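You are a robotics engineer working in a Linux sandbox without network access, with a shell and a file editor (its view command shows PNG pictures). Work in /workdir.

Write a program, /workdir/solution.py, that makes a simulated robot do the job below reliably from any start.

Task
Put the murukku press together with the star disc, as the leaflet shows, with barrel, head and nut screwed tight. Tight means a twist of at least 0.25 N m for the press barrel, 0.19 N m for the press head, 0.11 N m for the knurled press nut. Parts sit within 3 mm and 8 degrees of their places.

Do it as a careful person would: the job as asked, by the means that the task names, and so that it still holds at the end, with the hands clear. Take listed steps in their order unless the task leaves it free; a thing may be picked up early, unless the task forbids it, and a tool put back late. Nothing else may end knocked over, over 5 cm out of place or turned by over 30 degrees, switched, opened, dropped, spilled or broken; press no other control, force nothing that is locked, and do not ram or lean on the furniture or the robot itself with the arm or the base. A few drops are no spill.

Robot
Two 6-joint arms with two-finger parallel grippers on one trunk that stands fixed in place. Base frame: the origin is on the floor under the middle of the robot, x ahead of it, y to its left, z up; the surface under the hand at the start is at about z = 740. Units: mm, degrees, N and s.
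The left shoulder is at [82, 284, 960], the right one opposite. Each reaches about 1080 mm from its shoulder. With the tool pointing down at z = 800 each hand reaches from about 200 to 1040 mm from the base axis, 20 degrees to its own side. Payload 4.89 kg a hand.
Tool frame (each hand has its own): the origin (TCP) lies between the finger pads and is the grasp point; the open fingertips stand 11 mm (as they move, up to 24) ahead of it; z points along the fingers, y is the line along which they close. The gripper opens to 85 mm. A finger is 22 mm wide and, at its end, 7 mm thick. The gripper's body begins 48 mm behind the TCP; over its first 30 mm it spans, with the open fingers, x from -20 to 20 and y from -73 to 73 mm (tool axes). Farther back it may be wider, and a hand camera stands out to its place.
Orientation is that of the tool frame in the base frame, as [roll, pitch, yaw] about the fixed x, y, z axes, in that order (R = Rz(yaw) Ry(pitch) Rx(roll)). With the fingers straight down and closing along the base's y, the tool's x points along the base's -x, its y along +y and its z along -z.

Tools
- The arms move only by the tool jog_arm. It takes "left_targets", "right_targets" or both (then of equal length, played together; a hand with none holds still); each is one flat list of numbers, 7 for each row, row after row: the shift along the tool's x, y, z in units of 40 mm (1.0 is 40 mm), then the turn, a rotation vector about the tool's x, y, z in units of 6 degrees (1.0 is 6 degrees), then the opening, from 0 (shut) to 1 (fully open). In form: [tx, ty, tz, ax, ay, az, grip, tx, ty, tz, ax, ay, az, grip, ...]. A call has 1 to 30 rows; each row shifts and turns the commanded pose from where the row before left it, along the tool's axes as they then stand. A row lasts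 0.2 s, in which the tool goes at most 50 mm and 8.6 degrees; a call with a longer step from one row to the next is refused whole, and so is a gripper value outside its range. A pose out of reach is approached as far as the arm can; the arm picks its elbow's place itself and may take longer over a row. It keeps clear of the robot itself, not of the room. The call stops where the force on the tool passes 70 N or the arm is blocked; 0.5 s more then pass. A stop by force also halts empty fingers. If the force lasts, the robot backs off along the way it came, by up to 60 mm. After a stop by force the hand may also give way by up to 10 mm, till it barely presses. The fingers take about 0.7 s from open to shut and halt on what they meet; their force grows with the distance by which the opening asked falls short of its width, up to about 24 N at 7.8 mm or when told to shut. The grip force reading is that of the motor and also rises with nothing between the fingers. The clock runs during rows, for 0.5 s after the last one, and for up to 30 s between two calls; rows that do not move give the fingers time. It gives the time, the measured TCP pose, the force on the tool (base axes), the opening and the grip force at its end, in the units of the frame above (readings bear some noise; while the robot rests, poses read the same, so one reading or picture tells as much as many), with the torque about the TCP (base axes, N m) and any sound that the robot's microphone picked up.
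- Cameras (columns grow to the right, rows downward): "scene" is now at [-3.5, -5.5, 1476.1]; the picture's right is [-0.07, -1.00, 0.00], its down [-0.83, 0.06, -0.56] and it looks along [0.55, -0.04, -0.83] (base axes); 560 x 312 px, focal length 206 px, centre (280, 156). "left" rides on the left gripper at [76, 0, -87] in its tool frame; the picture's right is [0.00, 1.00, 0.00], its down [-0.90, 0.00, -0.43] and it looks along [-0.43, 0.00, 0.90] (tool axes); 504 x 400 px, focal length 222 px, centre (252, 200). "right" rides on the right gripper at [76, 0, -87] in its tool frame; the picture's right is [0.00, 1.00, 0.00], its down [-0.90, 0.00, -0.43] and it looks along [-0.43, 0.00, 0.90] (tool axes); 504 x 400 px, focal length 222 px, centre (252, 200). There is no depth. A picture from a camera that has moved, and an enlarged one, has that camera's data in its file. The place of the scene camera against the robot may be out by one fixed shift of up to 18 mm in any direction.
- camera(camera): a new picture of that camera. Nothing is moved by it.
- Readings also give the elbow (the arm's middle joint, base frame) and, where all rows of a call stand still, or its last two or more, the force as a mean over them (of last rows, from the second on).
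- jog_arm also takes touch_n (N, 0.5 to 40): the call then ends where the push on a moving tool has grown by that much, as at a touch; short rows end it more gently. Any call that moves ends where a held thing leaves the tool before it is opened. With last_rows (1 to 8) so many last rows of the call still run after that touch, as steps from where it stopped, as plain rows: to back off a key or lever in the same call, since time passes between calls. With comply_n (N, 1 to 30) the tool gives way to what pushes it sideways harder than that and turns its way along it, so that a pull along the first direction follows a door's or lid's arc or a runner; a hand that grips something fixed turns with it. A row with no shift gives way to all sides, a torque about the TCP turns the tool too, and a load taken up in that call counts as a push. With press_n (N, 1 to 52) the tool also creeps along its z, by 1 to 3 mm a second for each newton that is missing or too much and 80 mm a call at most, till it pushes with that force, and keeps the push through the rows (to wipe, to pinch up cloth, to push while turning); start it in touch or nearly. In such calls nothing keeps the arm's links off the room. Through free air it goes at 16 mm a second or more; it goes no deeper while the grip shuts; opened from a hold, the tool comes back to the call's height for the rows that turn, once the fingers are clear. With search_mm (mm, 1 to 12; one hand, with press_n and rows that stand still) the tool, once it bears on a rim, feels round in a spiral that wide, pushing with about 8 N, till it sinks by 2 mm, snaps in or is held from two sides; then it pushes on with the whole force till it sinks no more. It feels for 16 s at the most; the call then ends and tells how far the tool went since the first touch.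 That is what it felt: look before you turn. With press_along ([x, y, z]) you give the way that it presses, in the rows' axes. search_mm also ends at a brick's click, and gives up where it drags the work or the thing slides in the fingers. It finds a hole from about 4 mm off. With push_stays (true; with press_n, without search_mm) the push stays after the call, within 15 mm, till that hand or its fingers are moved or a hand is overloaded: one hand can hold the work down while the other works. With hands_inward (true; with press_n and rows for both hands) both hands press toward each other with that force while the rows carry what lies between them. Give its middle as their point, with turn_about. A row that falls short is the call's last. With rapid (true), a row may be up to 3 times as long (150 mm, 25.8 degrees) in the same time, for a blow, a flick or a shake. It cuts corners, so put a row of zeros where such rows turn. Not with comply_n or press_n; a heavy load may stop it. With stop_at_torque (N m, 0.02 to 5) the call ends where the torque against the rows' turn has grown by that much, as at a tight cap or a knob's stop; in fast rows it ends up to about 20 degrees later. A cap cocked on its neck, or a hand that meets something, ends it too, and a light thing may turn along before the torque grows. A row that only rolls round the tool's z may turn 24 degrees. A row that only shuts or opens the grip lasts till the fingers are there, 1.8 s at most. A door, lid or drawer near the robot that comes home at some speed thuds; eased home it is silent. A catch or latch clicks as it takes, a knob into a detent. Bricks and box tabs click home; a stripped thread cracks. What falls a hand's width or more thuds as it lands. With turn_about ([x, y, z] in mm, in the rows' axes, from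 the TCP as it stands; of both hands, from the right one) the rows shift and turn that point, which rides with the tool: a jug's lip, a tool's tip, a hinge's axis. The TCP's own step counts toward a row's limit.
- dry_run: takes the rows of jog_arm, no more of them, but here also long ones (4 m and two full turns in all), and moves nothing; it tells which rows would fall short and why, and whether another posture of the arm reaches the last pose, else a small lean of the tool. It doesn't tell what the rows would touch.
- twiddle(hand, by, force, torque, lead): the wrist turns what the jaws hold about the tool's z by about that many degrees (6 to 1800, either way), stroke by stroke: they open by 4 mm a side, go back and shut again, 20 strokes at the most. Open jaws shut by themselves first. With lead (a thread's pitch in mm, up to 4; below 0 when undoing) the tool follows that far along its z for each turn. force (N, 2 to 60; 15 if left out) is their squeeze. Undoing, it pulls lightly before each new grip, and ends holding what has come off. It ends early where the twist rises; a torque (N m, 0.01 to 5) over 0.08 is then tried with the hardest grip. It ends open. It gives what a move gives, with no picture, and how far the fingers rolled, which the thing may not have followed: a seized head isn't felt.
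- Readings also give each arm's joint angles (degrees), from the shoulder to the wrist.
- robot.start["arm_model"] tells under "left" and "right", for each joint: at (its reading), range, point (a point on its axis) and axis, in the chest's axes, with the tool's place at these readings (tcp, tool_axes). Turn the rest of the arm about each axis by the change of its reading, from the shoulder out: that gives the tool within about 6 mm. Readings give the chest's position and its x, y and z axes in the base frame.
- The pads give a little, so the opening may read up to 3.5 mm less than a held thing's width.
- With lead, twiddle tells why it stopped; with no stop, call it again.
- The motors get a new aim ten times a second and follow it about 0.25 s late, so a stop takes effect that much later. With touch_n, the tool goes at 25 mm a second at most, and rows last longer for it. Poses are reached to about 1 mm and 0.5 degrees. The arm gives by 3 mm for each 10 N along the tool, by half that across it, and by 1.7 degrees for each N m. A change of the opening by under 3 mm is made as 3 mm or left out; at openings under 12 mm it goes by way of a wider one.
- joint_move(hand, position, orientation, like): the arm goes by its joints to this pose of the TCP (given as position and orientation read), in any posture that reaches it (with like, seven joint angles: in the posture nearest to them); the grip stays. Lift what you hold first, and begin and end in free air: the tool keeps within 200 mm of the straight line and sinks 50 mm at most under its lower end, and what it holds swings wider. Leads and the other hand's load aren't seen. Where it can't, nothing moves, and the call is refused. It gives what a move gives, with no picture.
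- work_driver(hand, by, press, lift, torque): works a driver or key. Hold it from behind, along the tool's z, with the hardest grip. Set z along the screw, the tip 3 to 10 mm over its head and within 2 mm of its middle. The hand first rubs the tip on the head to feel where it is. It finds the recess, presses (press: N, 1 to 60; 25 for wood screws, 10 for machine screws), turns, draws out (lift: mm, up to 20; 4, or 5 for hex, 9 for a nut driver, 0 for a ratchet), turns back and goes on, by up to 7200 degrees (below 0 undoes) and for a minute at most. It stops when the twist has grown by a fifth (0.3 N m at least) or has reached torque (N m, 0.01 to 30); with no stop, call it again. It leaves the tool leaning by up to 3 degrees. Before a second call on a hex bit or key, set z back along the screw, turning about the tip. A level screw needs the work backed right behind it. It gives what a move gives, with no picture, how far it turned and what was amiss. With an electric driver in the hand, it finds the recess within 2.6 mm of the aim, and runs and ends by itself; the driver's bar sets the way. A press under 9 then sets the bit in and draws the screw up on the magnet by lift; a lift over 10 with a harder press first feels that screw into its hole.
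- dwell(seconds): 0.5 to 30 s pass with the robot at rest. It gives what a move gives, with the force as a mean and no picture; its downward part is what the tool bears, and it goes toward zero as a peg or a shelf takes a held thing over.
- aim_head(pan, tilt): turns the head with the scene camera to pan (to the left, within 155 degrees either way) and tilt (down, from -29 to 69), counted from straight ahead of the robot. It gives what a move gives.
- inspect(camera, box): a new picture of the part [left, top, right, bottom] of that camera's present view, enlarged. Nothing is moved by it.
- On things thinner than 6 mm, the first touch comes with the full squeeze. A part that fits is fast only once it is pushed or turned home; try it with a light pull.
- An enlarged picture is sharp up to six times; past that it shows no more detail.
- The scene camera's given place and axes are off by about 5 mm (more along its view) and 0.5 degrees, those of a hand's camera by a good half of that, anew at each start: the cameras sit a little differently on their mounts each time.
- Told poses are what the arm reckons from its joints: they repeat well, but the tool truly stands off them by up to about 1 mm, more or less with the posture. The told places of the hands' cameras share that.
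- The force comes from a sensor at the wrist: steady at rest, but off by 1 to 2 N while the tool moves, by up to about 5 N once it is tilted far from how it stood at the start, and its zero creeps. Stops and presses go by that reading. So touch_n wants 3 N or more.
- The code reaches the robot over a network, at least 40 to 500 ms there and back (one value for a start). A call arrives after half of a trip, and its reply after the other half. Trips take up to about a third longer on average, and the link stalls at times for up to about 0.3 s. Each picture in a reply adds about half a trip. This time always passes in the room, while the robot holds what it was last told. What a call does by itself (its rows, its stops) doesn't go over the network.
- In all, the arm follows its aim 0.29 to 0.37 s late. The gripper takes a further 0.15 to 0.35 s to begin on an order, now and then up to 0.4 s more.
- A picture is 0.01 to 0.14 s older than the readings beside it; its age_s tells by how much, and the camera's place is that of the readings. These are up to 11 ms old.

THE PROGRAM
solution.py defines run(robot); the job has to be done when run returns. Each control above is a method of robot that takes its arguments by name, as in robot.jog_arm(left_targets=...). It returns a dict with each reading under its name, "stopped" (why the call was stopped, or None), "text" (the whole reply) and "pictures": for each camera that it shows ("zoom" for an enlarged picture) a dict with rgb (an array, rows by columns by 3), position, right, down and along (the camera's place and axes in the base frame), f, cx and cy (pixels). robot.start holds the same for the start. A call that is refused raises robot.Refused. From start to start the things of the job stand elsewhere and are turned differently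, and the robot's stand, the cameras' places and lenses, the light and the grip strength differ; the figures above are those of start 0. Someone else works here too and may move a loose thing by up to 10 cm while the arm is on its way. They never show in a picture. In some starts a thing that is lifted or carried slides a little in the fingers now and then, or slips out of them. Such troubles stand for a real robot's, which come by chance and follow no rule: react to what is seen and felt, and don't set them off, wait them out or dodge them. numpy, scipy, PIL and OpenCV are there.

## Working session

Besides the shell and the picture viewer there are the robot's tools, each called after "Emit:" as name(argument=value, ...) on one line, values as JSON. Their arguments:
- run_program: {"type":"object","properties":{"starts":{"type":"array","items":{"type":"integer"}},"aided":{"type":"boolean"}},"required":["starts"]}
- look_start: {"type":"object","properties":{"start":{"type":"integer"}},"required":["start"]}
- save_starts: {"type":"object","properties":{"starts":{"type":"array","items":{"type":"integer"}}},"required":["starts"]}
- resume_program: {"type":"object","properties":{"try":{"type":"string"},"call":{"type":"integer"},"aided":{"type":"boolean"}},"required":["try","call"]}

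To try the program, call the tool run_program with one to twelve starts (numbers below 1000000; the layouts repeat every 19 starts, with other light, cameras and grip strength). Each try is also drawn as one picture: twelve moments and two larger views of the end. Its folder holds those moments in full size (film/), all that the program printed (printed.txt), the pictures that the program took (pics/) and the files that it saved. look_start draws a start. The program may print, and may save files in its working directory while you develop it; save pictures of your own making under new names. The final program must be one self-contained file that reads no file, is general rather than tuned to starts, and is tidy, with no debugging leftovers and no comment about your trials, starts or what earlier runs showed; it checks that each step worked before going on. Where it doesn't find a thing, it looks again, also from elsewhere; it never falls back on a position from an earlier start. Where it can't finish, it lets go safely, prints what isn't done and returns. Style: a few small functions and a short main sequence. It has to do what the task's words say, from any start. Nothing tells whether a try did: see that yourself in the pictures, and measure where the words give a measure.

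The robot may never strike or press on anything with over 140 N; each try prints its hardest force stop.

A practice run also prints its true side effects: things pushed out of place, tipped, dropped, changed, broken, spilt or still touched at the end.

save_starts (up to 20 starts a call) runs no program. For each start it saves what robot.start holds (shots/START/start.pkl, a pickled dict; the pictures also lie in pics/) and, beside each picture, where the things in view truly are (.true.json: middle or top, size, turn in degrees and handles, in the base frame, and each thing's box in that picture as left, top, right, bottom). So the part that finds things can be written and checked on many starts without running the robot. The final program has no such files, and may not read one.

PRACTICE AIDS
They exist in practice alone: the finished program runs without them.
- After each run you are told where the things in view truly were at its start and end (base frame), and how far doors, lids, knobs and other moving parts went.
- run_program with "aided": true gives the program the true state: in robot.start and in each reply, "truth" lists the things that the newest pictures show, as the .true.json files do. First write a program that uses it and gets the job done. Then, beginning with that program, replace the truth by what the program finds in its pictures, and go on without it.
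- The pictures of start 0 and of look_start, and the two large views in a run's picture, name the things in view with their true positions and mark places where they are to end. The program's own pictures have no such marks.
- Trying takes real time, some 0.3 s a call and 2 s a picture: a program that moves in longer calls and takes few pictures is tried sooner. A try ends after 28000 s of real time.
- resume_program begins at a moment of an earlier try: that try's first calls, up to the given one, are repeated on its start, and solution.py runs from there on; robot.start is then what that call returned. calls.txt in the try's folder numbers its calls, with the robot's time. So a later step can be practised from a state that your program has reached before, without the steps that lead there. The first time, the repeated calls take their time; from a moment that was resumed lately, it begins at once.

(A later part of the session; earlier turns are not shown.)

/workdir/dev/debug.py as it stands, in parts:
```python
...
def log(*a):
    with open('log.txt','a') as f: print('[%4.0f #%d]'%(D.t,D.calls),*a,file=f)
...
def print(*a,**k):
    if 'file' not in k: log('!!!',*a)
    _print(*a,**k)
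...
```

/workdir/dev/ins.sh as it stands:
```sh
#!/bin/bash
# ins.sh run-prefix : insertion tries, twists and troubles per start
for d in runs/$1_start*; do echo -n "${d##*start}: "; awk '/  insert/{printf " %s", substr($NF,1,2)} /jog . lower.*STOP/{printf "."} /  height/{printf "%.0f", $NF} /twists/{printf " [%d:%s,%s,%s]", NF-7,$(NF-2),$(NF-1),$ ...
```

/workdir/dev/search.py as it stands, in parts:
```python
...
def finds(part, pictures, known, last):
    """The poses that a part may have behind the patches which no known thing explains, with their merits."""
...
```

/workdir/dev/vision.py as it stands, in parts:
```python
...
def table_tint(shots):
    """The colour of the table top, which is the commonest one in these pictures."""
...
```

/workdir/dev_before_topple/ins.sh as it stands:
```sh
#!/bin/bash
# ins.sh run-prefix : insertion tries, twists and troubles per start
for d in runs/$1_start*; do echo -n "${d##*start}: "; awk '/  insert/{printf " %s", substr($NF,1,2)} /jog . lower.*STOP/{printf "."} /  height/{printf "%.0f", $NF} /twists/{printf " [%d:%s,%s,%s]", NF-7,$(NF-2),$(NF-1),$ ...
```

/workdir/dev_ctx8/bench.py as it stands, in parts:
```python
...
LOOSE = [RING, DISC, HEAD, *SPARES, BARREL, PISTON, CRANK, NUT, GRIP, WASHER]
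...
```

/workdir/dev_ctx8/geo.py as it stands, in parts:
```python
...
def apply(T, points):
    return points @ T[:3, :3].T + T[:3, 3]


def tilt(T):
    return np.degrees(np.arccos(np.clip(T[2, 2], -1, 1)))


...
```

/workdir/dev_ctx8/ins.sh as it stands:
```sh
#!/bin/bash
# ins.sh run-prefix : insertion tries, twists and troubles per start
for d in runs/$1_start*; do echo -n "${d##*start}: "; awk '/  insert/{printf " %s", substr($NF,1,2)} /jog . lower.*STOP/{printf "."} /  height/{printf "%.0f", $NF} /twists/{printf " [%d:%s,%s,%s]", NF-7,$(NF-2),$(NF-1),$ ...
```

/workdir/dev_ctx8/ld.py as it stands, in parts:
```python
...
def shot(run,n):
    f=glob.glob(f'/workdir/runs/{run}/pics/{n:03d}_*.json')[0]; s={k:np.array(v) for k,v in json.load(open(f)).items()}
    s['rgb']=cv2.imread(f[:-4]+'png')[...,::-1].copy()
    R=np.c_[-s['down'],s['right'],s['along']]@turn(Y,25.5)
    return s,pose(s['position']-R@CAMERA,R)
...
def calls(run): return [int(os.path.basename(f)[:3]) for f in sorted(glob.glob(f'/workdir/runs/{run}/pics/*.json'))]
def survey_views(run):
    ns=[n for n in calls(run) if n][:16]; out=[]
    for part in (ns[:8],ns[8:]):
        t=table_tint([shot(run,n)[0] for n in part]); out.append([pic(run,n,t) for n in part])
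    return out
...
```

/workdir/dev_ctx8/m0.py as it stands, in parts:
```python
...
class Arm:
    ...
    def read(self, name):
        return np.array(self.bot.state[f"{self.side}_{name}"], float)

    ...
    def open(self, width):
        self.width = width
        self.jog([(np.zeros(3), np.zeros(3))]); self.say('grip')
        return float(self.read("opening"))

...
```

Emit:
run_program(starts=[56,58,60,61,62,66,67,68], aided=true)

```text
start 56: the program ran to its end; ended at 1386 s after 1034 calls; force stops 0; side effects: none; picture: runs/059_start56/film.png
truly, at the start (base frame, mm): press ring middle [418.0, -41.0, 749.0], turned 106.0 degrees; star disc middle [345.0, 285.0, 758.0], turned 90.0 degrees; press piston middle [459.0, 135.0, 760.0], turned 74.0 degrees; press crank middle [433.0, -314.0, 767.0], turned -39.0 degrees; crank grip middle [565.0, -281.0, 762.0], turned -127.0 degrees; press barrel middle [452.0, 293.0, 772.0], turned -24.0 degrees; press head middle [496.0, 371.0, 765.0], turned -71.0 degrees; knurled press nut middle [524.0, -273.0, 757.0], turned 141.0 degrees; murukku press leaflet middle [756.0, 207.0, 873.0], turned -91.0 degrees; towel middle [698.0, -164.0, 763.0], its own corners [[757.0, -182.0, 741.0], [728.0, -259.0, 741.0], [728.0, -248.0, 750.0], [732.0, -48.0, 741.0]], 23% lying open; press crank board middle [454.0, -329.0, 744.0], turned -93.0 degrees; press disc board middle [430.0, 285.0, 748.0], turned -90.0 degrees
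truly, at the end (base frame, mm): press ring middle [476.0, 34.0, 749.0], turned 7.0 degrees; press crank middle [481.0, 12.0, 909.0], turned -78.0 degrees; crank grip middle [486.0, -16.0, 916.0], turned -128.0 degrees; press barrel middle [476.0, 34.0, 791.0], turned -99.0 degrees; press head middle [476.0, 34.0, 869.0], turned -91.0 degrees; knurled press nut middle [476.0, 34.0, 913.0], turned 179.0 degrees; press crank board middle [454.0, -329.0, 744.0], turned -93.0 degrees; press disc board middle [430.0, 285.0, 748.0], turned -90.0 degrees; ribbon disc middle [345.0, 375.0, 758.0], turned 90.0 degrees; sieve disc middle [345.0, 195.0, 758.0], turned 90.0 degrees; towel middle [698.0, -164.0, 763.0], its own corners [[757.0, -182.0, 741.0], [728.0, -259.0, 741.0], [728.0, -248.0, 750.0], [732.0, -48.0, 741.0]], 23% lying open; murukku press leaflet middle [756.0, 207.0, 873.0], turned -91.0 degrees
set_ring (ring): the pictures of the ring disagree
fit_part (nut): the nut slipped out of the fingers
fit_part (nut): the nut slipped out of the fingers
Done.

start 58: the program ran to its end; ended at 1289 s after 850 calls; force stops 0; side effects: none; picture: runs/059_start58/film.png
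truly, at the start (base frame, mm): press ring middle [389.0, 6.0, 749.0], turned -58.0 degrees; star disc middle [299.0, 239.0, 758.0], turned 88.0 degrees; press piston middle [507.0, 131.0, 763.0], turned 26.0 degrees; press crank middle [367.0, -385.0, 767.0], turned -43.0 degrees; press washer middle [387.0, 186.0, 757.0], turned 88.0 degrees; crank grip middle [541.0, -384.0, 762.0], turned -49.0 degrees; press barrel middle [500.0, 207.0, 772.0], turned -111.0 degrees; press head middle [375.0, 292.0, 765.0], turned 113.0 degrees; knurled press nut middle [455.0, -377.0, 757.0], turned 95.0 degrees; towel middle [698.0, -214.0, 763.0], its own corners [[757.0, -232.0, 741.0], [728.0, -309.0, 741.0], [728.0, -298.0, 750.0], [732.0, -98.0, 741.0]], 23% lying open; press crank board middle [412.0, -368.0, 744.0], turned -109.0 degrees; murukku press leaflet middle [751.0, 145.0, 873.0], turned -86.0 degrees; press disc board middle [384.0, 236.0, 748.0], turned -92.0 degrees; ribbon disc middle [302.0, 329.0, 758.0], turned 88.0 degrees; sieve disc middle [296.0, 149.0, 758.0], turned 88.0 degrees
truly, at the end (base frame, mm): press ring middle [432.0, -9.0, 749.0], turned -74.0 degrees; press piston middle [432.0, -9.0, 761.0], turned -172.0 degrees; press crank middle [437.0, -32.0, 909.0], turned -78.0 degrees; press washer middle [433.0, -9.0, 903.0], turned -36.0 degrees; crank grip middle [443.0, -59.0, 916.0], turned -48.0 degrees; press barrel middle [432.0, -9.0, 791.0], turned 39.0 degrees; press head middle [432.0, -9.0, 869.0], turned -126.0 degrees; knurled press nut middle [432.0, -9.0, 914.0], turned -17.0 degrees; press crank board middle [412.0, -368.0, 744.0], turned -109.0 degrees; press disc board middle [384.0, 236.0, 748.0], turned -92.0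 degrees; ribbon disc middle [302.0, 329.0, 758.0], turned 88.0 degrees; sieve disc middle [296.0, 149.0, 758.0], turned 88.0 degrees; towel middle [698.0, -214.0, 763.0], its own corners [[757.0, -232.0, 741.0], [728.0, -309.0, 741.0], [728.0, -298.0, 750.0], [732.0, -98.0, 741.0]], 23% lying open; murukku press leaflet middle [751.0, 145.0, 873.0], turned -86.0 degrees
Done.

start 60: the program ran to its end; ended at 1825 s after 1021 calls; force stops 0; side effects: none; picture: runs/059_start60/film.png
truly, at the start (base frame, mm): press ring middle [479.0, -92.0, 749.0], turned 150.0 degrees; star disc middle [345.0, 185.0, 758.0], turned 90.0 degrees; press piston middle [428.0, 32.0, 760.0], turned 134.0 degrees; press crank middle [373.0, -491.0, 759.0], turned 27.0 degrees; press washer middle [435.0, 135.0, 757.0], turned 90.0 degrees; crank grip middle [436.0, -480.0, 754.0], turned 106.0 degrees; press barrel middle [522.0, 244.0, 772.0], turned 136.0 degrees; press head middle [243.0, 66.0, 761.0], turned 99.0 degrees; knurled press nut middle [468.0, -353.0, 757.0], turned -82.0 degrees; towel middle [698.0, -264.0, 763.0], its own corners [[757.0, -281.0, 741.0], [728.0, -358.0, 741.0], [728.0, -348.0, 750.0], [732.0, -147.0, 741.0]], 23% lying open; murukku press leaflet middle [731.0, 146.0, 873.0], turned -98.0 degrees; press disc board middle [430.0, 185.0, 748.0], turned -90.0 degrees; press crank board middle [409.0, -368.0, 744.0], turned -95.0 degrees; sieve disc middle [345.0, 95.0, 758.0], turned 90.0 degrees; ribbon disc middle [345.0, 275.0, 758.0], turned 90.0 degrees
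truly, at the end (base frame, mm): press ring middle [480.0, -65.0, 749.0], turned 65.0 degrees; star disc middle [480.0, -66.0, 745.0], turned 0.0 degrees; press piston middle [479.0, -65.0, 761.0], turned -23.0 degrees; press crank middle [482.0, -88.0, 909.0], turned -84.0 degrees; press washer middle [480.0, -64.0, 903.0], turned 136.0 degrees; crank grip middle [485.0, -116.0, 916.0], turned 12.0 degrees; press barrel middle [480.0, -65.0, 791.0], turned 95.0 degrees; press head middle [480.0, -65.0, 869.0], turned 164.0 degrees; knurled press nut middle [480.0, -65.0, 914.0], turned 165.0 degrees; press crank board middle [409.0, -369.0, 744.0], turned -95.0 degrees; press disc board middle [430.0, 185.0, 748.0], turned -90.0 degrees; ribbon disc middle [345.0, 275.0, 758.0], turned 90.0 degrees; sieve disc middle [345.0, 95.0, 758.0], turned 90.0 degrees; towel middle [691.0, -260.0, 760.0], its own corners [[757.0, -282.0, 741.0], [728.0, -358.0, 741.0], [712.0, -347.0, 756.0], [721.0, -142.0, 741.0]], 23% lying open; murukku press leaflet middle [731.0, 146.0, 873.0], turned -98.0 degrees
fit_part (barrel): the barrel slipped out of the fingers
fit_part (nut): the nut slipped out of the fingers
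fit_part (grip): the grip slipped out of the fingers
Done.

start 61: the program ran to its end; ended at 1143 s after 738 calls; force stops 0; side effects: none; picture: runs/059_start61/film.png
truly, at the start (base frame, mm): press ring middle [507.0, 4.0, 749.0], turned -122.0 degrees; star disc middle [374.0, 288.0, 758.0], turned 95.0 degrees; press piston middle [443.0, 198.0, 763.0], turned -169.0 degrees; press crank middle [402.0, -248.0, 767.0], turned 60.0 degrees; press washer middle [468.0, 245.0, 757.0], turned 95.0 degrees; crank grip middle [599.0, -299.0, 762.0], turned -172.0 degrees; press barrel middle [547.0, 311.0, 772.0], turned 42.0 degrees; press head middle [463.0, 364.0, 765.0], turned 59.0 degrees; knurled press nut middle [327.0, -305.0, 757.0], turned -71.0 degrees; towel middle [748.0, -164.0, 763.0], its own corners [[807.0, -182.0, 741.0], [778.0, -259.0, 741.0], [778.0, -248.0, 750.0], [782.0, -48.0, 741.0]], 23% lying open; press crank board middle [459.0, -294.0, 744.0], turned -80.0 degrees; murukku press leaflet middle [758.0, 232.0, 873.0], turned -93.0 degrees; press disc board middle [459.0, 295.0, 748.0], turned -85.0 degrees; sieve disc middle [382.0, 198.0, 758.0], turned 95.0 degrees; ribbon disc middle [367.0, 377.0, 758.0], turned 95.0 degrees
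truly, at the end (base frame, mm): press ring middle [506.0, 39.0, 749.0], turned -156.0 degrees; star disc middle [505.0, 40.0, 745.0], turned 51.0 degrees; press piston middle [506.0, 40.0, 761.0], turned -15.0 degrees; press crank middle [510.0, 16.0, 909.0], turned -80.0 degrees; press washer middle [505.0, 40.0, 903.0], turned 44.0 degrees; crank grip middle [515.0, -11.0, 916.0], turned -173.0 degrees; press barrel middle [506.0, 39.0, 791.0], turned 11.0 degrees; press head middle [506.0, 39.0, 869.0], turned -59.0 degrees; knurled press nut middle [506.0, 39.0, 914.0], turned 178.0 degrees; press crank board middle [459.0, -294.0, 744.0], turned -80.0 degrees; press disc board middle [459.0, 295.0, 748.0], turned -85.0 degrees; ribbon disc middle [367.0, 377.0, 758.0], turned 95.0 degrees; sieve disc middle [382.0, 198.0, 758.0], turned 95.0 degrees; murukku press leaflet middle [758.0, 232.0, 873.0], turned -93.0 degrees; towel middle [748.0, -164.0, 763.0], its own corners [[807.0, -182.0, 741.0], [778.0, -259.0, 741.0], [778.0, -248.0, 750.0], [782.0, -48.0, 741.0]], 23% lying open
Done.

start 62: the program ran to its end; ended at 1154 s after 815 calls; force stops 0; side effects: none; picture: runs/059_start62/film.png
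truly, at the start (base frame, mm): press ring middle [566.0, -28.0, 749.0], turned -78.0 degrees; star disc middle [477.0, 288.0, 758.0], turned 92.0 degrees; press piston middle [620.0, 226.0, 763.0], turned 92.0 degrees; press crank middle [568.0, -276.0, 767.0], turned -38.0 degrees; press washer middle [569.0, 240.0, 757.0], turned 92.0 degrees; crank grip middle [698.0, -295.0, 762.0], turned 166.0 degrees; press barrel middle [641.0, 297.0, 772.0], turned -77.0 degrees; press head middle [674.0, 373.0, 765.0], turned -65.0 degrees; knurled press nut middle [490.0, -332.0, 757.0], turned 35.0 degrees; ribbon disc middle [474.0, 377.0, 758.0], turned 92.0 degrees; press disc board middle [562.0, 290.0, 748.0], turned -88.0 degrees; press crank board middle [574.0, -288.0, 744.0], turned -98.0 degrees; sieve disc middle [480.0, 198.0, 758.0], turned 92.0 degrees; towel middle [848.0, -164.0, 763.0], its own corners [[907.0, -181.0, 741.0], [878.0, -258.0, 741.0], [878.0, -247.0, 750.0], [882.0, -47.0, 741.0]], 23% lying open; murukku press leaflet middle [854.0, 224.0, 873.0], turned -86.0 degrees
truly, at the end (base frame, mm): press ring middle [610.0, 39.0, 749.0], turned -102.0 degrees; star disc middle [609.0, 39.0, 745.0], turned 68.0 degrees; press piston middle [609.0, 38.0, 761.0], turned -98.0 degrees; press crank middle [615.0, 16.0, 909.0], turned -77.0 degrees; press washer middle [610.0, 40.0, 903.0], turned -24.0 degrees; crank grip middle [621.0, -12.0, 916.0], turned 167.0 degrees; press barrel middle [610.0, 39.0, 791.0], turned 50.0 degrees; press head middle [610.0, 39.0, 869.0], turned -33.0 degrees; knurled press nut middle [610.0, 39.0, 914.0], turned -76.0 degrees; ribbon disc middle [474.0, 377.0, 758.0], turned 92.0 degrees; press crank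 board middle [574.0, -288.0, 744.0], turned -98.0 degrees; press disc board middle [562.0, 290.0, 748.0], turned -88.0 degrees; sieve disc middle [480.0, 198.0, 758.0], turned 92.0 degrees; murukku press leaflet middle [854.0, 224.0, 873.0], turned -86.0 degrees; towel middle [848.0, -164.0, 763.0], its own corners [[907.0, -181.0, 741.0], [878.0, -258.0, 741.0], [878.0, -247.0, 750.0], [882.0, -47.0, 741.0]], 23% lying open
fit_part (crank): the crank slipped out of the fingers
Done.

start 66: the program ran to its end; ended at 1149 s after 822 calls; force stops 0; side effects: none; picture: runs/059_start66/film.png
truly, at the start (base frame, mm): press ring middle [397.0, -209.0, 749.0], turned -29.0 degrees; star disc middle [327.0, 142.0, 758.0], turned 86.0 degrees; press piston middle [555.0, 273.0, 761.0], turned 131.0 degrees; press crank middle [266.0, -374.0, 764.0], turned -125.0 degrees; crank grip middle [595.0, -509.0, 754.0], turned -82.0 degrees; press barrel middle [495.0, 112.0, 772.0], turned 130.0 degrees; press head middle [410.0, 220.0, 765.0], turned 161.0 degrees; knurled press nut middle [528.0, -526.0, 749.0], turned 37.0 degrees; murukku press leaflet middle [771.0, 42.0, 873.0], turned -95.0 degrees; press crank board middle [433.0, -392.0, 744.0], turned -85.0 degrees; press disc board middle [412.0, 136.0, 748.0], turned -94.0 degrees; towel middle [698.0, -314.0, 763.0], its own corners [[757.0, -331.0, 741.0], [728.0, -408.0, 741.0], [728.0, -398.0, 750.0], [732.0, -197.0, 741.0]], 23% lying open; sieve disc middle [321.0, 52.0, 758.0], turned 86.0 degrees; ribbon disc middle [333.0, 232.0, 758.0], turned 86.0 degrees
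truly, at the end (base frame, mm): press ring middle [458.0, -107.0, 749.0], turned 86.0 degrees; press piston middle [458.0, -106.0, 761.0], turned -9.0 degrees; press crank middle [460.0, -130.0, 909.0], turned -87.0 degrees; crank grip middle [461.0, -159.0, 916.0], turned -81.0 degrees; press barrel middle [458.0, -107.0, 791.0], turned -97.0 degrees; press head middle [458.0, -107.0, 869.0], turned 18.0 degrees; knurled press nut middle [458.0, -107.0, 914.0], turned -74.0 degrees; press crank board middle [433.0, -392.0, 744.0], turned -85.0 degrees; press disc board middle [412.0, 136.0, 748.0], turned -94.0 degrees; ribbon disc middle [333.0, 232.0, 758.0], turned 86.0 degrees; sieve disc middle [321.0, 52.0, 758.0], turned 86.0 degrees; towel middle [698.0, -314.0, 763.0], its own corners [[757.0, -331.0, 741.0], [728.0, -408.0, 741.0], [728.0, -398.0, 750.0], [732.0, -197.0, 741.0]], 23% lying open; murukku press leaflet middle [771.0, 42.0, 873.0], turned -95.0 degrees
fit_part (barrel): the barrel slipped out of the fingers
Done.

start 67: the program ran to its end; ended at 1110 s after 757 calls; force stops 0; side effects: none; picture: runs/059_start67/film.png
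truly, at the start (base frame, mm): press ring middle [517.0, -47.0, 749.0], turned 132.0 degrees; star disc middle [395.0, 285.0, 758.0], turned 90.0 degrees; press piston middle [604.0, 185.0, 763.0], turned 110.0 degrees; press crank middle [513.0, -333.0, 767.0], turned -84.0 degrees; press washer middle [485.0, 235.0, 757.0], turned 90.0 degrees; crank grip middle [636.0, -339.0, 754.0], turned -153.0 degrees; press barrel middle [600.0, 260.0, 772.0], turned -166.0 degrees; press head middle [504.0, 347.0, 765.0], turned -36.0 degrees; knurled press nut middle [399.0, -275.0, 757.0], turned 97.0 degrees; press disc board middle [480.0, 285.0, 748.0], turned -90.0 degrees; sieve disc middle [395.0, 195.0, 758.0], turned 90.0 degrees; ribbon disc middle [395.0, 375.0, 758.0], turned 90.0 degrees; towel middle [748.0, -164.0, 763.0], its own corners [[807.0, -182.0, 741.0], [778.0, -259.0, 741.0], [778.0, -248.0, 750.0], [782.0, -48.0, 741.0]], 23% lying open; press crank board middle [457.0, -293.0, 744.0], turned -70.0 degrees; murukku press leaflet middle [782.0, 201.0, 873.0], turned -90.0 degrees
truly, at the end (base frame, mm): press ring middle [531.0, 38.0, 749.0], turned 100.0 degrees; star disc middle [532.0, 37.0, 745.0], turned 62.0 degrees; press piston middle [532.0, 37.0, 761.0], turned -83.0 degrees; press crank middle [534.0, 14.0, 909.0], turned -85.0 degrees; press washer middle [532.0, 38.0, 903.0], turned -16.0 degrees; crank grip middle [536.0, -14.0, 916.0], turned -153.0 degrees; press barrel middle [531.0, 38.0, 791.0], turned 64.0 degrees; press head middle [531.0, 38.0, 869.0], turned -26.0 degrees; knurled press nut middle [531.0, 38.0, 914.0], turned -14.0 degrees; press crank board middle [457.0, -293.0, 744.0], turned -70.0 degrees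; press disc board middle [480.0, 285.0, 748.0], turned -90.0 degrees; ribbon disc middle [395.0, 375.0, 758.0], turned 90.0 degrees; sieve disc middle [395.0, 195.0, 758.0], turned 90.0 degrees; towel middle [748.0, -164.0, 763.0], its own corners [[807.0, -182.0, 741.0], [778.0, -259.0, 741.0], [778.0, -248.0, 750.0], [782.0, -48.0, 741.0]], 23% lying open; murukku press leaflet middle [782.0, 201.0, 873.0], turned -90.0 degrees
set_ring (ring): the ring has been moved
Done.

start 68: the program ran to its end; ended at 865 s after 524 calls; force stops 0; side effects: none; picture: runs/059_start68/film.png
truly, at the start (base frame, mm): press ring middle [586.0, -10.0, 749.0], turned 24.0 degrees; star disc middle [433.0, 284.0, 758.0], turned 92.0 degrees; press piston middle [631.0, 142.0, 761.0], turned -135.0 degrees; press crank middle [468.0, -228.0, 766.0], turned -124.0 degrees; press washer middle [524.0, 237.0, 757.0], turned 92.0 degrees; crank grip middle [506.0, -335.0, 762.0], turned -106.0 degrees; press barrel middle [616.0, 345.0, 772.0], turned -42.0 degrees; press head middle [520.0, 310.0, 765.0], turned 97.0 degrees; knurled press nut middle [673.0, -378.0, 757.0], turned 126.0 degrees; sieve disc middle [435.0, 194.0, 758.0], turned 92.0 degrees; press disc board middle [518.0, 287.0, 748.0], turned -88.0 degrees; press crank board middle [532.0, -307.0, 744.0], turned -95.0 degrees; ribbon disc middle [431.0, 374.0, 758.0], turned 92.0 degrees; towel middle [798.0, -164.0, 763.0], its own corners [[857.0, -182.0, 741.0], [828.0, -259.0, 741.0], [828.0, -248.0, 750.0], [832.0, -48.0, 741.0]], 23% lying open; murukku press leaflet middle [827.0, 217.0, 873.0], turned -93.0 degrees
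truly, at the end (base frame, mm): press ring middle [558.0, 34.0, 749.0], turned 27.0 degrees; star disc middle [558.0, 34.0, 745.0], turned 92.0 degrees; press piston middle [662.0, 131.0, 756.0], turned 88.0 degrees; press crank middle [468.0, -228.0, 766.0], turned -124.0 degrees; press washer middle [524.0, 237.0, 757.0], turned 92.0 degrees; crank grip middle [506.0, -335.0, 762.0], turned -106.0 degrees; press barrel middle [652.0, 69.0, 764.0], turned -146.0 degrees; press head middle [518.0, 310.0, 765.0], turned 112.0 degrees; knurled press nut middle [673.0, -378.0, 757.0], turned 126.0 degrees; ribbon disc middle [431.0, 374.0, 758.0], turned 92.0 degrees; press crank board middle [532.0, -307.0, 744.0], turned -95.0 degrees; press disc board middle [518.0, 287.0, 748.0], turned -88.0 degrees; sieve disc middle [436.0, 194.0, 758.0], turned 92.0 degrees; towel middle [798.0, -164.0, 763.0], its own corners [[857.0, -182.0, 741.0], [828.0, -259.0, 741.0], [828.0, -248.0, 750.0], [832.0, -48.0, 741.0]], 23% lying open; murukku press leaflet middle [827.0, 217.0, 873.0], turned -93.0 degrees
fit_part (barrel): the left hand met something on its way in
fit_part (barrel): the left hand met something on its way in
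fit_part (barrel): the left hand met something on its way in
fit_part (barrel): the left hand met something on its way in
fit_part (barrel): the left hand met something on its way in
fit_part (barrel): the left hand met something on its way in
fit_part (barrel): the left hand met something on its way in
Not done: fit_part (barrel), screw (barrel), fit_part (piston), fit_part (head), screw (head), fit_part (crank), fit_part (washer), fit_part (nut), screw (nut), fit_part (grip)
```

```bash
cd /workdir; dev/ins.sh 059 | cut -c1-230 | grep -v "^    > "; echo; grep -n "FLIP\|turn_over" runs/059_start68/log.txt; awk '/STEP 2/{p=1} p' runs/059_start68/log.txt | grep -v "sight_p" | cut -c1-190 | head -90
```

```text
56:  ! di.24 ba9 FLIP ba.12 [2:0.02,0.02,0.02] [0:0.38,0.52,0.58] pi72 he.89 [2:0.01,0.00,0.17] [5:-0.28,-0.27,-0.20] cr.151 wa..167 ! nu ! nu..170 [1:0.01,-0.00,-0.00] [0:0.15,0.16,0.23] gr.162 !
       [ 218 #168]    MOVED press barrel [452.0, 293.0, 772.0] -> [460.0, 287.0, 772.0] tilt 90
       [ 219 #169]    MOVED press barrel [460.0, 287.0, 772.0] -> [463.0, 284.0, 772.0] tilt 90
       [ 689 #518]    MOVED press head [427.0, -52.0, 793.0] -> [413.0, -43.0, 785.0] tilt 0
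       [1034 #787]    MOVED knurled press nut [408.0, -82.0, 753.0] -> [407.0, -84.0, 749.0] tilt 0
58:  di.24 ba9 FLIP ba.12 [2:0.00,0.00,0.00] [1:0.34,0.52,0.50] pi72 he.88 [2:-0.05,-0.08,-0.01] [4:-0.40,-0.38,-0.45] cr.152 wa..167 nu..171 [1:-0.01,-0.01,-0.00] [0:0.16,0.19,0.23] gr.162 !
       [ 665 #455]    MOVED press head [530.0, -9.0, 793.0] -> [537.0, 14.0, 785.0] tilt 0
60:  di.25 ! ba8 FLIP ba.13 [2:-0.01,-0.01,-0.01] [0:0.42,0.46,0.41] pi72 he.89 [1:-0.30,-0.33,-0.32] [2:-0.63,-0.65,-0.69] cr.161 wa...168 ! nu..172 [1:-0.01,-0.01,-0.01] [0:0.10,0.14,0.18] gr ! gr.163 !
       [ 437 #265]    MOVED press barrel [476.0, -166.0, 764.0] -> [478.0, -161.0, 764.0] tilt 90
       [ 439 #266]    MOVED press barrel [478.0, -161.0, 764.0] -> [471.0, -173.0, 764.0] tilt 90
       [ 850 #487]    MOVED press head [427.0, -152.0, 793.0] -> [408.0, -135.0, 785.0] tilt 0
61:  di.24 ba.12 [2:0.01,0.01,-0.00] [1:0.33,0.41,0.49] pi72 he.89 [2:0.31,0.26,0.26] [4:-0.08,-0.02,-0.11] cr.151 wa..168 nu...170 [1:-0.00,0.01,0.01] [0:0.11,0.17,0.19] gr.162 !
       [ 152 #101]    MOVED press barrel [547.0, 311.0, 772.0] -> [546.0, 316.0, 772.0] tilt 90
       [ 153 #102]    MOVED press barrel [546.0, 316.0, 772.0] -> [545.0, 330.0, 772.0] tilt 90
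       [ 526 #345]    MOVED press head [455.0, -50.0, 793.0] -> [435.0, -37.0, 785.0] tilt 0
62:  di.25 ba.12 [2:0.01,0.01,0.02] [1:0.34,0.43,0.39] pi72 he.89 [2:0.13,0.18,0.28] [4:-0.16,-0.16,-0.19] cr ! cr.150 wa..167 nu....170 [1:-0.01,-0.01,-0.01] [-1:0.19,0.20,0.17] gr.162 !
       [ 136 #101]    MOVED press barrel [641.0, 297.0, 772.0] -> [635.0, 288.0, 772.0] tilt 90
       [ 137 #102]    MOVED press barrel [635.0, 288.0, 772.0] -> [629.0, 281.0, 772.0] tilt 90
       [ 481 #342]    MOVED press head [560.0, -48.0, 793.0] -> [534.0, -37.0, 785.0] tilt 0
       [ 757 #525]    MOVED press crank [676.0, -78.0, 762.0] -> [671.0, -81.0, 759.0] tilt 0
66:  di.24 ba ! ba.12 [2:0.01,0.02,0.02] [1:0.25,0.41,0.53] pi71 he.89 [2:0.64,0.61,0.56] [5:0.31,0.24,0.26] cr.150 wa...166 nu..170 [1:0.01,-0.00,-0.00] [9:0.15,0.18,0.13] gr.162 !
       [ 138 #101]    MOVED press barrel [495.0, 112.0, 772.0] -> [485.0, 124.0, 772.0] tilt 90
       [ 574 #418]    MOVED press head [545.0, -159.0, 793.0] -> [559.0, -134.0, 785.0] tilt 0
67:  ! di.23 ba.12 [2:0.02,0.02,0.01] [-1:twists,0.47,0.64] pi72 he.89 [2:-0.19,-0.23,-0.17] [0:-0.55,-0.58,-0.63] cr.152 wa..166 nu..171 [1:0.01,0.02,0.01] [-1:0.16,0.12,0.22] gr.161 !
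       [  62 #42]    MOVED press ring [517.0, -47.0, 749.0] -> [467.0, -60.0, 749.0] tilt 0
       [  62 #43]    MOVED press ring [467.0, -60.0, 749.0] -> [454.0, -63.0, 749.0] tilt 0
       [ 158 #125]    MOVED press barrel [600.0, 260.0, 772.0] -> [592.0, 253.0, 772.0] tilt 90
       [ 523 #370]    MOVED press head [483.0, -51.0, 793.0] -> [455.0, -36.0, 785.0] tilt 0
68:  di.24 ba..........9 FLIP LEANT ! ! ! ! ! ! ! !
       [ 183 #104]    MOVED press barrel [614.0, 342.0, 772.0] -> [605.0, 331.0, 772.0] tilt 90
       [ 271 #161]    MOVED press barrel [660.0, 38.0, 788.0] -> [656.0, 45.0, 785.0] tilt 180
       [ 516 #320]    MOVED press barrel [649.0, -11.0, 811.0] -> [632.0, 56.0, 764.0] tilt 90
       [ 518 #321]    MOVED press barrel [632.0, 56.0, 764.0] -> [651.0, 69.0, 764.0] tilt 90

105:[ 402 #254]   turn_over left
[ 207 #126] STEP 2 fit_part barrel cpu 47
[ 207 #126]   pick left barrel
[ 216 #134]    update he:12 ba:1 sp:429,373 sp:434,194 pi:384 cr:3 nu:4 gr:3 wa:3 le:-
[ 230 #142]    update he:12 ba:1 sp:429,373 sp:434,194 pi:384 cr:3 nu:4 gr:3 wa:4 le:-
[ 230 #142]    search19 look barrel 0.29 [604.3 330.4 772.1] est-true [-0.7 -0.6  0.1] tilt 90.2/90
[ 230 #146]    choose [624.2 314.3 780.2] az 141 lean 30
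[ 242 #149]    fit20 pick barrel sup 0.52 shift [-0.  -0.1  0. ] turn 0.2 est-true [-0.7 -0.7  0.2] tilt 89.8/90
[ 242 #149]    fit21 pick barrel sup 0.50 shift [ 0.1 -0.7 -0.6] turn 0.1 est-true [-0.6 -1.4 -0.4] tilt 89.7/90
[ 250 #152]      grip l [624.8 313.6 780.2] op 48.1 f 28.5 F [-0.2  0.1  0.4]
[ 252 #157]    choose [656.2  42.  811.5] az 120 lean -60
[ 252 #157]   set_down left
[ 264 #158]    MOVED press piston [631.0, 142.0, 761.0] -> [636.0, 100.0, 756.0] tilt 136
[ 269 #160]      jog l set_down 3 [656.9  41.8 814.8] F [-2.3  1.5  1. ] Tz 0.19 op 47.6 q7 -34 STOP row 11 (left hand): the force on the tool changed by as muc 
[ 271 #161]    MOVED press barrel [660.0, 38.0, 788.0] -> [656.0, 45.0, 785.0] tilt 180
[ 271 #161]      let go l [656.9  41.8 814.9] op 60.0
[ 273 #162]   pick left barrel
[ 282 #171]    update he:12 ba:2 sp:429,373 sp:434,194 pi:348 cr:3 nu:4 gr:3 wa:4 le:-
[ 282 #171]    search22 look barrel 0.54 [654.8  44.8 785.5] est-true [-1.2 -1.2  0.5] tilt 0.5/180
[ 282 #175]    choose [654.8  44.8 827.8] az 180 lean 0
[ 296 #178]    fit23 pick barrel sup 0.64 shift [-0.   0.1 -0.1] turn 0.4 est-true [-1.3 -1.1  0.4] tilt 0.4/180
[ 296 #178]    fit24 pick barrel sup 0.62 shift [-0.3  0.1  0.4] turn 0.1 est-true [-1.6 -1.   0.7] tilt 0.3/180
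[ 305 #181]      grip l [655.2  45.  827.8] op 47.6 f 28.9 F [-0.3  0.1  0.4]
[ 306 #182]   insert left barrel
[ 306 #184]    choose [560.4  35.2 839.4] az 180 lean -0
[ 319 #193]      jog l lower 3 [560.4  35.6 843.9] F [ 0.  0. -1.] Tz 0.00 op 47.6 q7 25 STOP row 8 (left hand): the force on the tool changed by as much 
[ 328 #199]      jog l lower 3 [560.3  35.6 843.9] F [-0.1  0.2 -1. ] Tz 0.02 op 47.6 q7 25 STOP row 9 (left hand): the force on the tool changed by as much 
[ 336 #205]      jog l lower 3 [560.5  35.4 843.3] F [0.6 0.  0.4] Tz 0.01 op 47.6 q7 25 STOP row 9 (left hand): the force on the tool changed by as much 
[ 344 #211]      jog l lower 3 [558.5  34.8 845.3] F [0.4 0.5 0.4] Tz -0.02 op 47.6 q7 25 STOP row 7 (left hand): the force on the tool changed by as much 
[ 351 #217]      jog l lower 3 [559.1  34.2 845.1] F [0.  0.1 0.5] Tz 0.01 op 47.6 q7 25 STOP row 7 (left hand): the force on the tool changed by as much 
[ 360 #223]      jog l lower 3 [559.7  36.3 844. ] F [ 0.7 -0.1  0.5] Tz -0.01 op 47.6 q7 25 STOP row 8 (left hand): the force on the tool changed by as much 
[ 367 #229]      jog l lower 3 [556.6  35.8 845.4] F [ 0.7 -0.3  0.3] Tz -0.01 op 47.6 q7 25 STOP row 8 (left hand): the force on the tool changed by as much 
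[ 375 #235]      jog l lower 3 [559.5  34.1 844.2] F [ 0.3  0.8 -0.4] Tz 0.00 op 47.6 q7 25 STOP row 8 (left hand): the force on the tool changed by as much 
[ 383 #241]      jog l lower 3 [558.6  35.9 843.7] F [ 0.3 -0.3  0.2] Tz 0.00 op 47.6 q7 25 STOP row 9 (left hand): the force on the tool changed by as much 
[ 391 #247]      jog l lower 3 [557.1  34.3 845. ] F [ 0.2 -0.1 -0.2] Tz -0.01 op 47.6 q7 25 STOP row 7 (left hand): the force on the tool changed by as much 
[ 400 #253]    height 9.0
[ 402 #254]   turn_over left
[ 402 #258]    choose [557.5 -65.3 828.4] az 180 lean 1
[ 402 #258]   set_down left
[ 418 #261]      jog l set_down 3 [558.2 -65.  828. ] F [-0.3  0.2  0.5] Tz 0.00 op 47.6 q7 33 STOP row 14 (left hand): the force on the tool changed by as muc 
[ 420 #262]      let go l [558.3 -65.  828. ] op 60.0
[ 422 #263]   pick left barrel
[ 429 #272]    update he:12 ba:1 sp:429,373 sp:434,194 pi:348 cr:3 nu:4 gr:3 wa:4 le:-
[ 429 #272]    search49 look barrel 0.44 [556.6 -66.  785.4] est-true [-0.4  0.   0.4] tilt 0.5/180
[ 429 #276]    choose [548.8 -68.1 811. ] az -165 lean -60
[ 440 #279]    fit50 pick barrel sup 0.59 shift [ 0.   0.1 -0.1] turn 0.5 est-true [-0.4  0.1  0.3] tilt 0.5/180
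[ 440 #279]    fit51 pick barrel sup 0.50 shift [ 0.4  0.3 -0.1] turn 0.5 est-true [0.  0.4 0.2] tilt 0.3/180
[ 448 #282]      grip l [548.7 -68.1 810.8] op 47.6 f 28.0 F [-1.3  1.  -1.4]
[ 450 #287]    choose [576.5 -47.3 772.2] az -135 lean 30
[ 450 #287]   set_down left
[ 462 #290]      jog l set_down 3 [577.1 -46.9 772.9] F [-1.1 -0.2  1.7] Tz 0.12 op 47.6 q7 63 STOP row 12 (left hand): the force on the tool changed by as muc 
[ 464 #291]      let go l [577.1 -47.  772.9] op 60.0
[ 466 #292]   pick left barrel
[ 474 #301]    update he:12 ba:3 sp:429,373 sp:434,194 pi:348 cr:3 nu:4 gr:3 wa:4 le:-
[ 474 #301]    search52 look barrel 0.35 [561.  -67.3 764. ] est-true [-1.  -0.3  0. ] tilt 90.0/90
[ 474 #305]    choose [543.8 -84.3 772.7] az 45 lean 20
[ 485 #308]    fit53 pick barrel sup 0.57 shift [ 0. -0. -0.] turn 0.2 est-true [-1.  -0.3 -0. ] tilt 90.1/90
[ 485 #308]    fit54 pick barrel sup 0.56 shift [-0.2 -0.5 -1.2] turn 0.9 est-true [-1.1 -0.8 -1.2] tilt 90.9/90
[ 494 #311]      grip l [543.4 -84.1 772.9] op 47.6 f 28.9 F [ 0.1 -0.5 -0.4]
[ 496 #316]    choose [642.7 -11.3 814. ] az 120 lean -60
[ 496 #316]   set_down left
[ 514 #319]      jog l set_down 3 [645.3  -7.6 836.5] F [-2.2  1.2 -1.4] Tz 0.19 op 47.6 q7 -28 STOP row 10 (left hand): the arm was blocked (forearm on somethi the left forearm leant on som
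[ 516 #320]    MOVED press piston [636.0, 100.0, 756.0] -> [652.0, 113.0, 756.0] tilt 136
[ 516 #320]    MOVED press barrel [649.0, -11.0, 811.0] -> [632.0, 56.0, 764.0] tilt 90
[ 516 #320]      jog l g [645.3  -7.6 836.3] F [-1.9  1.3  0. ] Tz 0.16 op 60.0 q7 -28  stops so far: 1
[ 516 #320]      let go l [645.3  -7.6 836.3] op 60.0
[ 518 #321]    MOVED press piston [652.0, 113.0, 756.0] -> [656.0, 132.0, 756.0] tilt 135
[ 518 #321]    MOVED press barrel [632.0, 56.0, 764.0] -> [651.0, 69.0, 764.0] tilt 90
[ 518 #321]      jog l release [627.4  22.3 856.1] F [-1.4  1.1  0.3] Tz 0.13 op 60.0 q7 -31  stops so far: 1
[ 518 #321]   sits left star disc
[ 520 #322]      jog l g [627.6  22.3 856.2] F [-1.4  0.8  0.3] Tz 0.13 op 85.3 q7 -31  stops so far: 1
[ 525 #325]      jog l viewpoints [583.1   5.1 830.5] F [-0.2 -0.4  0.5] Tz 0.00 op 85.3 q7 27  stops so far: 1
[ 529 #328]      jog l viewpoints [583.4  64.9 829.8] F [ 0.  -0.8  0.2] Tz 0.00 op 85.3 q7 22  stops so far: 1
[ 529 #330]    fit57 sits star disc sup 0.46 shift [0.2 0.1 0.7] turn 3.6 est-true [-0.9 -0.2  0.7] tilt 3.1/0
[ 529 #330]   pick left barrel
[ 533 #333]      jog l viewpoints [670.1  23.7 855.4] F [ 0.1 -0.3  0.3] Tz 0.00 op 85.3 q7 22  stops so far: 1
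[ 536 #336]      jog l viewpoints [669.2 -34.3 854.6] F [ 0.2 -0.1 -0.1] Tz 0.00 op 85.3 q7 27  stops so far: 1
[ 536 #338]    update he:11 ba:1 sp:429,373 sp:434,194 pi:386 cr:3 nu:4 gr:3 wa:4 le:-
[ 548 #341]      jog l viewpoints [675.7  39.4 830.5] F [ 0.1 -0.4  0.3] Tz 0.03 op 85.3 q7 21  stops so far: 1
[ 551 #344]      jog l viewpoints [676.3  97.7 829.9] F [-0.3 -1.2 -0.2] Tz 0.00 op 85.3 q7 17  stops so far: 1
[ 551 #346]    update he:11 ba:1 sp:429,373 sp:434,194 pi:386 cr:3 nu:4 gr:3 wa:4 le:-
[ 551 #346]    search58 look barrel 0.23 [651.   68.8 763.4] est-true [-0.  -0.2 -0.6] tilt 89.7/90
[ 551 #350]    choose [636.6  90.1 771.3] az -56 lean 30
[ 564 #351]      jog l g [676.3  98.3 829.6] F [ 0.2 -1.3  0.1] Tz 0.02 op 64.1 q7 16  stops so far: 1
[ 570 #352]      jog l pick [626.5 104.7 801.4] F [-0.4  0.3  0.4] Tz 0.02 op 64.1 q7 137  stops so far: 1
[ 570 #353]    fit59 pick barrel sup 0.55 shift [-0.   0.  -0.1] turn 0.2 est-true [-0.  -0.1 -0.7] tilt 90.3/90
[ 570 #353]    fit60 pick barrel sup 0.52 shift [-0.1  0.5 -0.5] turn 0.2 est-true [-0.2  0.3 -1.2] tilt 90.4/90
[ 572 #354]      jog l close_in 4 [627.9 102.8 799.2] F [-0.3 -1.3  1.8] Tz 0.02 op 64.1 q7 137 STOP row 3 (left hand): the force on the tool changed by as much stops so far: 1
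[ 572 #354] !!! fit_part (barrel): the left hand met something on its way in
[ 574 #355]      jog l g [627.5 103.  798.6] F [-0.7  0.2  0.2] Tz 0.05 op 84.7 q7 138  stops so far: 1
[ 580 #358]      jog l viewpoints [582.   64.  974.6] F [ 0.4 -0.3  0.1] Tz 0.00 op 84.7 q7 22  stops so far: 1
```

```bash
cd /workdir && head -8 runs/059_start68/log.txt | cut -c1-200; grep -h "find_leaflet" runs/0{47,49,53,59}_*/log.txt | awk '{printf "%s ", $6}'; echo; cat > /tmp/t.py <<'EOF'
exec(open('/workdir/dev/ld.py').read())
run=sys.argv[1]; views=survey_views(run); known=[]
for thing in LOOSE:
    found=sorted([i for ps in views for i in finds(thing,ps,known,None)],key=lambda i:-i[0])
    print(thing.name,*['%.2f %s t%.0f;'%(s,apply(T,thing.middle).round(),tilt(T)) for s,T in found[:5]])
    if found: known.append((thing,found[0][1]))
ns=[n for n in calls(run) if n][:17]
ims=[cv2.resize(shot(run,n)[0]['rgb'][...,::-1],(504,400)) for n in ns[:8]+ns[16:]]
cv2.imwrite('/tmp/a.png',np.vstack([np.hstack(ims[i:i+3]) for i in (0,3,6)]))
EOF
python /tmp/t.py 059_start68
```

```text
[   0 #0] STEP 0 set_ring ring cpu 0
[   0 #0]   survey
[  28 #26]    search1 find_leaflet leaflet 0.00 
[  28 #26]    update ri:3 st:3 he:11 ba:7 sp:429,374 sp:434,195 pi:384 cr:3 nu:4 gr:3 wa:11 le:-
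[  62 #28]   pick left ring
[  69 #36]    update ri:9 st:3 he:11 ba:7 sp:429,374 sp:434,195 pi:384 cr:3 nu:4 gr:3 wa:11 le:-
[  69 #36]    search2 look ring 0.64 [587.   -9.1 740.5] est-true [ 1.   0.9 -8.5] tilt 0.5/0
[  69 #40]    choose [587.   -9.1 757.1] az 180 lean 0
leaflet leaflet leaflet leaflet leaflet leaflet leaflet leaflet leaflet leaflet leaflet leaflet leaflet leaflet leaflet leaflet leaflet leaflet leaflet leaflet leaflet leaflet leaflet leaflet leaflet leaflet leaflet leaflet leaflet leaflet leaflet leaflet find_leaflet leaflet 
ring 0.64 [586.  -7. 747.] t0; 0.61 [588. -10. 739.] t1; 0.11 [526. 279. 761.] t10;
star disc 0.30 [431. 285. 755.] t8; 0.30 [431. 285. 755.] t8; 0.14 [532. 282. 761.] t6; 0.12 [751. 124. 761.] t6;
head 0.38 [521. 313. 754.] t109; 0.15 [770. 100. 765.] t112;
spare disc 0.75 [430. 374. 754.] t6; 0.73 [430. 374. 754.] t6; 0.71 [434. 196. 751.] t2; 0.12 [602. 380. 752.] t2; 0.07 [ 467. -211.  747.] t5;
spare disc 0.71 [434. 196. 751.] t2; 0.12 [602. 380. 752.] t2; 0.07 [ 467. -211.  747.] t5;
barrel 0.21 [618. 346. 765.] t90; 0.15 [ 276. -416.  758.] t91; 0.07 [ 532. -606.  771.] t91;
piston 0.13 [ 478. -210.  753.] t5;
crank 0.52 [ 467. -227.  763.] t10; 0.25 [ 465. -225.  758.] t9; 0.12 [721.  62. 770.] t1; 0.11 [721.  55. 768.] t3; 0.11 [ 290. -403.  757.] t7;
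nut 0.55 [ 674. -376.  754.] t2; 0.16 [757. 112. 762.] t2; 0.16 [894.  -1. 746.] t1; 0.14 [775. 257. 759.] t2;
grip 0.48 [ 507. -333.  760.] t0;
washer 0.37 [525. 239. 747.] t1;
```

View /tmp/a.png

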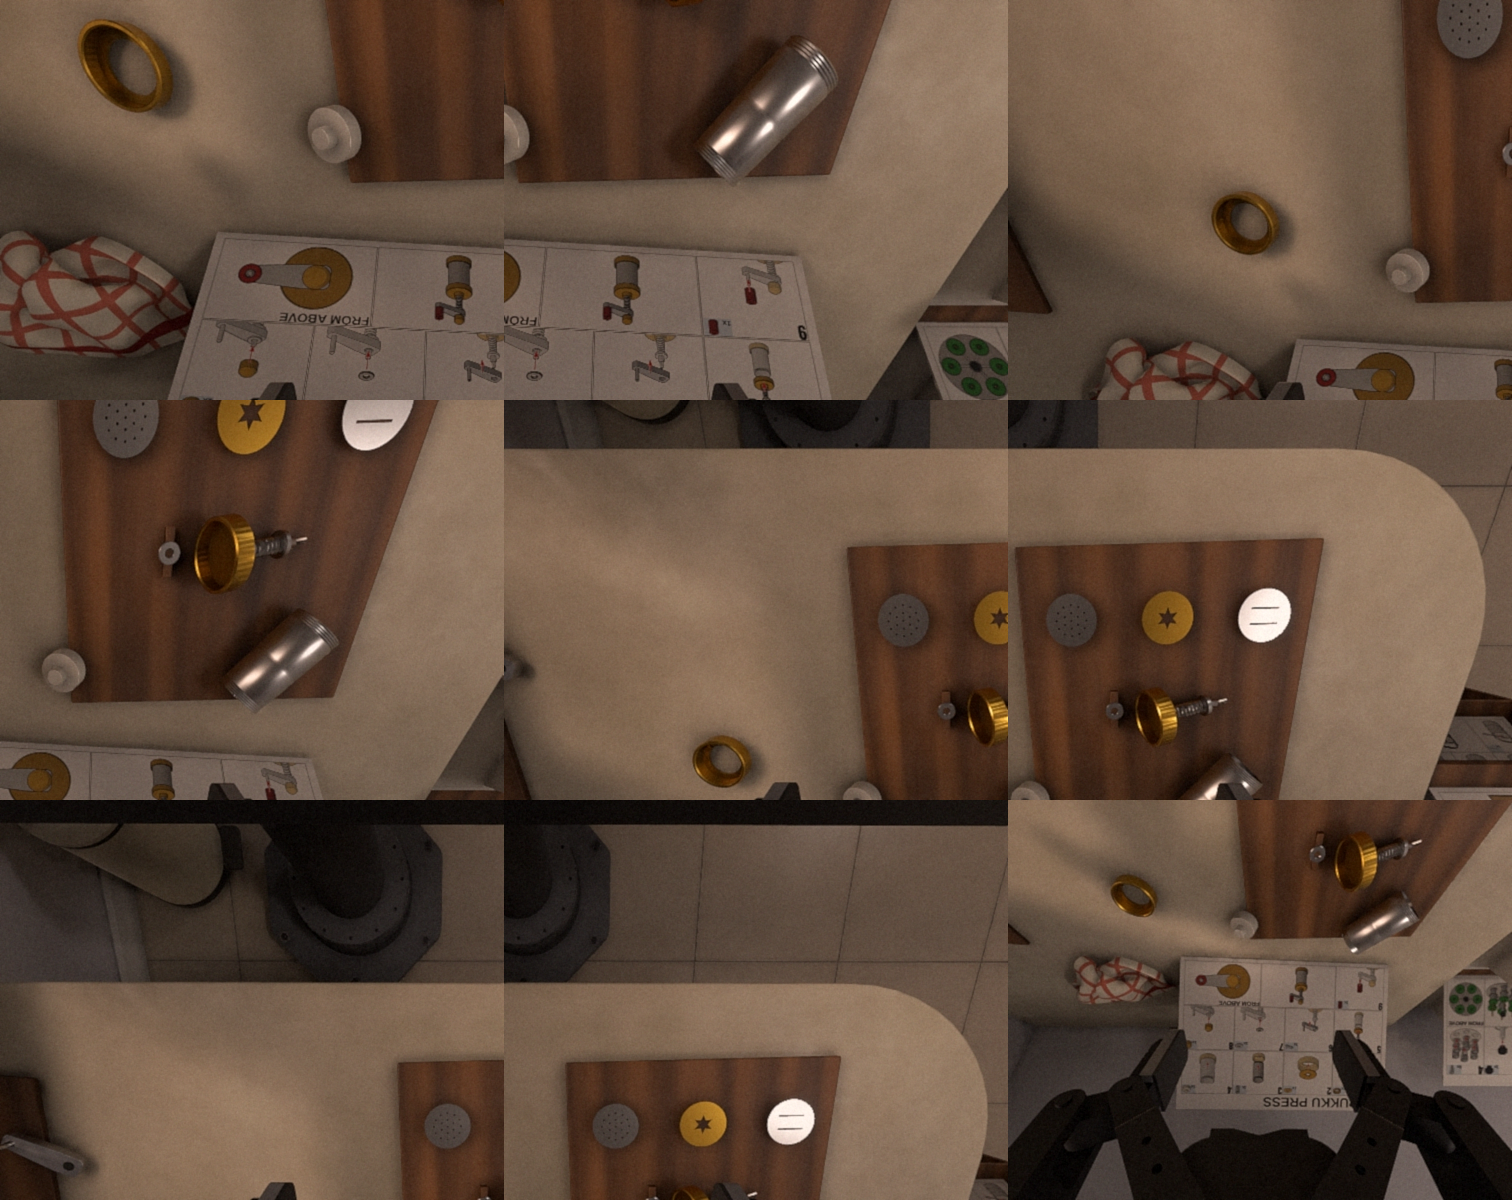

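```bash
cd /workdir && cat > /tmp/t.py <<'EOF'
exec(open('/workdir/dev/ld.py').read())
for d in sorted(glob.glob('runs/0*_start*')):
    run=d[5:]; ns=[n for n in calls(run) if n][:16]
    if len(ns)<16 or not os.path.exists(d+'/state0.pkl'): continue
    out=[]
    for part in (ns[:8],ns[8:]):
        shots=[shot(run,n)[0] for n in part]; t=table_tint(shots)
        rgb = np.vstack([cv2.GaussianBlur(s["rgb"], (0, 0), 2)[:300:4, ::4].reshape(-1, 3) for s in shots]) + 2.0
        blue=np.log(rgb[:,2]/rgb[:,0]); c,l=np.histogram(blue,np.arange(-1.2,.4,.01),weights=rgb[:,1]**2); m=l[np.convolve(c,[1,2,3,2,1],'same').argmax()]+.005
        u=np.median(rgb[abs(blue-m)<.02],axis=0)
        out.append('%5.2f %5.2f (g/r %5.2f, g %3.0f)'%(np.log(t[2]/t[0]),m,np.log(u[1]/u[0]),u[1]))
    print(run,*out,open(d+'/log.txt').read().split('find_leaflet leaflet')[1][:5])
EOF
python /tmp/t.py
```

```text
053_start53 -0.25 -0.25 (g/r -0.09, g  94) -0.21 -0.21 (g/r -0.07, g  99)  0.44
053_start54 -0.34 -0.35 (g/r -0.14, g  89) -0.31 -0.31 (g/r -0.12, g  70)  0.38
053_start55 -0.26 -0.25 (g/r -0.09, g  94) -0.26 -0.25 (g/r -0.09, g  89)  0.40
053_start57 -0.14 -0.12 (g/r -0.03, g  91) -0.20 -0.20 (g/r -0.08, g  71)  0.43
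053_start59 -0.31 -0.29 (g/r -0.14, g 109) -0.28 -0.41 (g/r -0.19, g  98)  0.38
053_start63 -0.28 -0.26 (g/r -0.14, g  88) -0.31 -0.31 (g/r -0.13, g  66)  0.42
053_start64 -0.18 -0.15 (g/r -0.07, g 118) -0.07 -0.07 (g/r -0.02, g  86)  0.41
053_start65 -0.16 -0.14 (g/r -0.04, g  92) -0.14 -0.14 (g/r -0.03, g  90)  0.50
059_start56 -0.29 -0.29 (g/r -0.11, g 114) -0.29 -0.29 (g/r -0.10, g  85)  0.45
059_start58 -0.30 -0.28 (g/r -0.14, g 109) -0.35 -0.47 (g/r -0.25, g  71)  0.46
059_start60 -0.24 -0.24 (g/r -0.10, g 102) -0.24 -0.24 (g/r -0.09, g  78)  0.44
059_start61 -0.19 -0.19 (g/r -0.04, g  89) -0.24 -0.23 (g/r -0.08, g  87)  0.42
059_start62 -0.23 -0.21 (g/r -0.09, g 101) -0.10 -0.09 (g/r -0.03, g  85)  0.32
059_start66 -0.17 -0.16 (g/r -0.07, g  94) -0.24 -0.23 (g/r -0.11, g  77)  0.49
059_start67 -0.31 -0.29 (g/r -0.16, g 113) -0.21 -0.20 (g/r -0.09, g  73)  0.37
059_start68 -0.27 -0.43 (g/r -0.22, g 102) -0.25 -0.30 (g/r -0.13, g  97)  0.00
```

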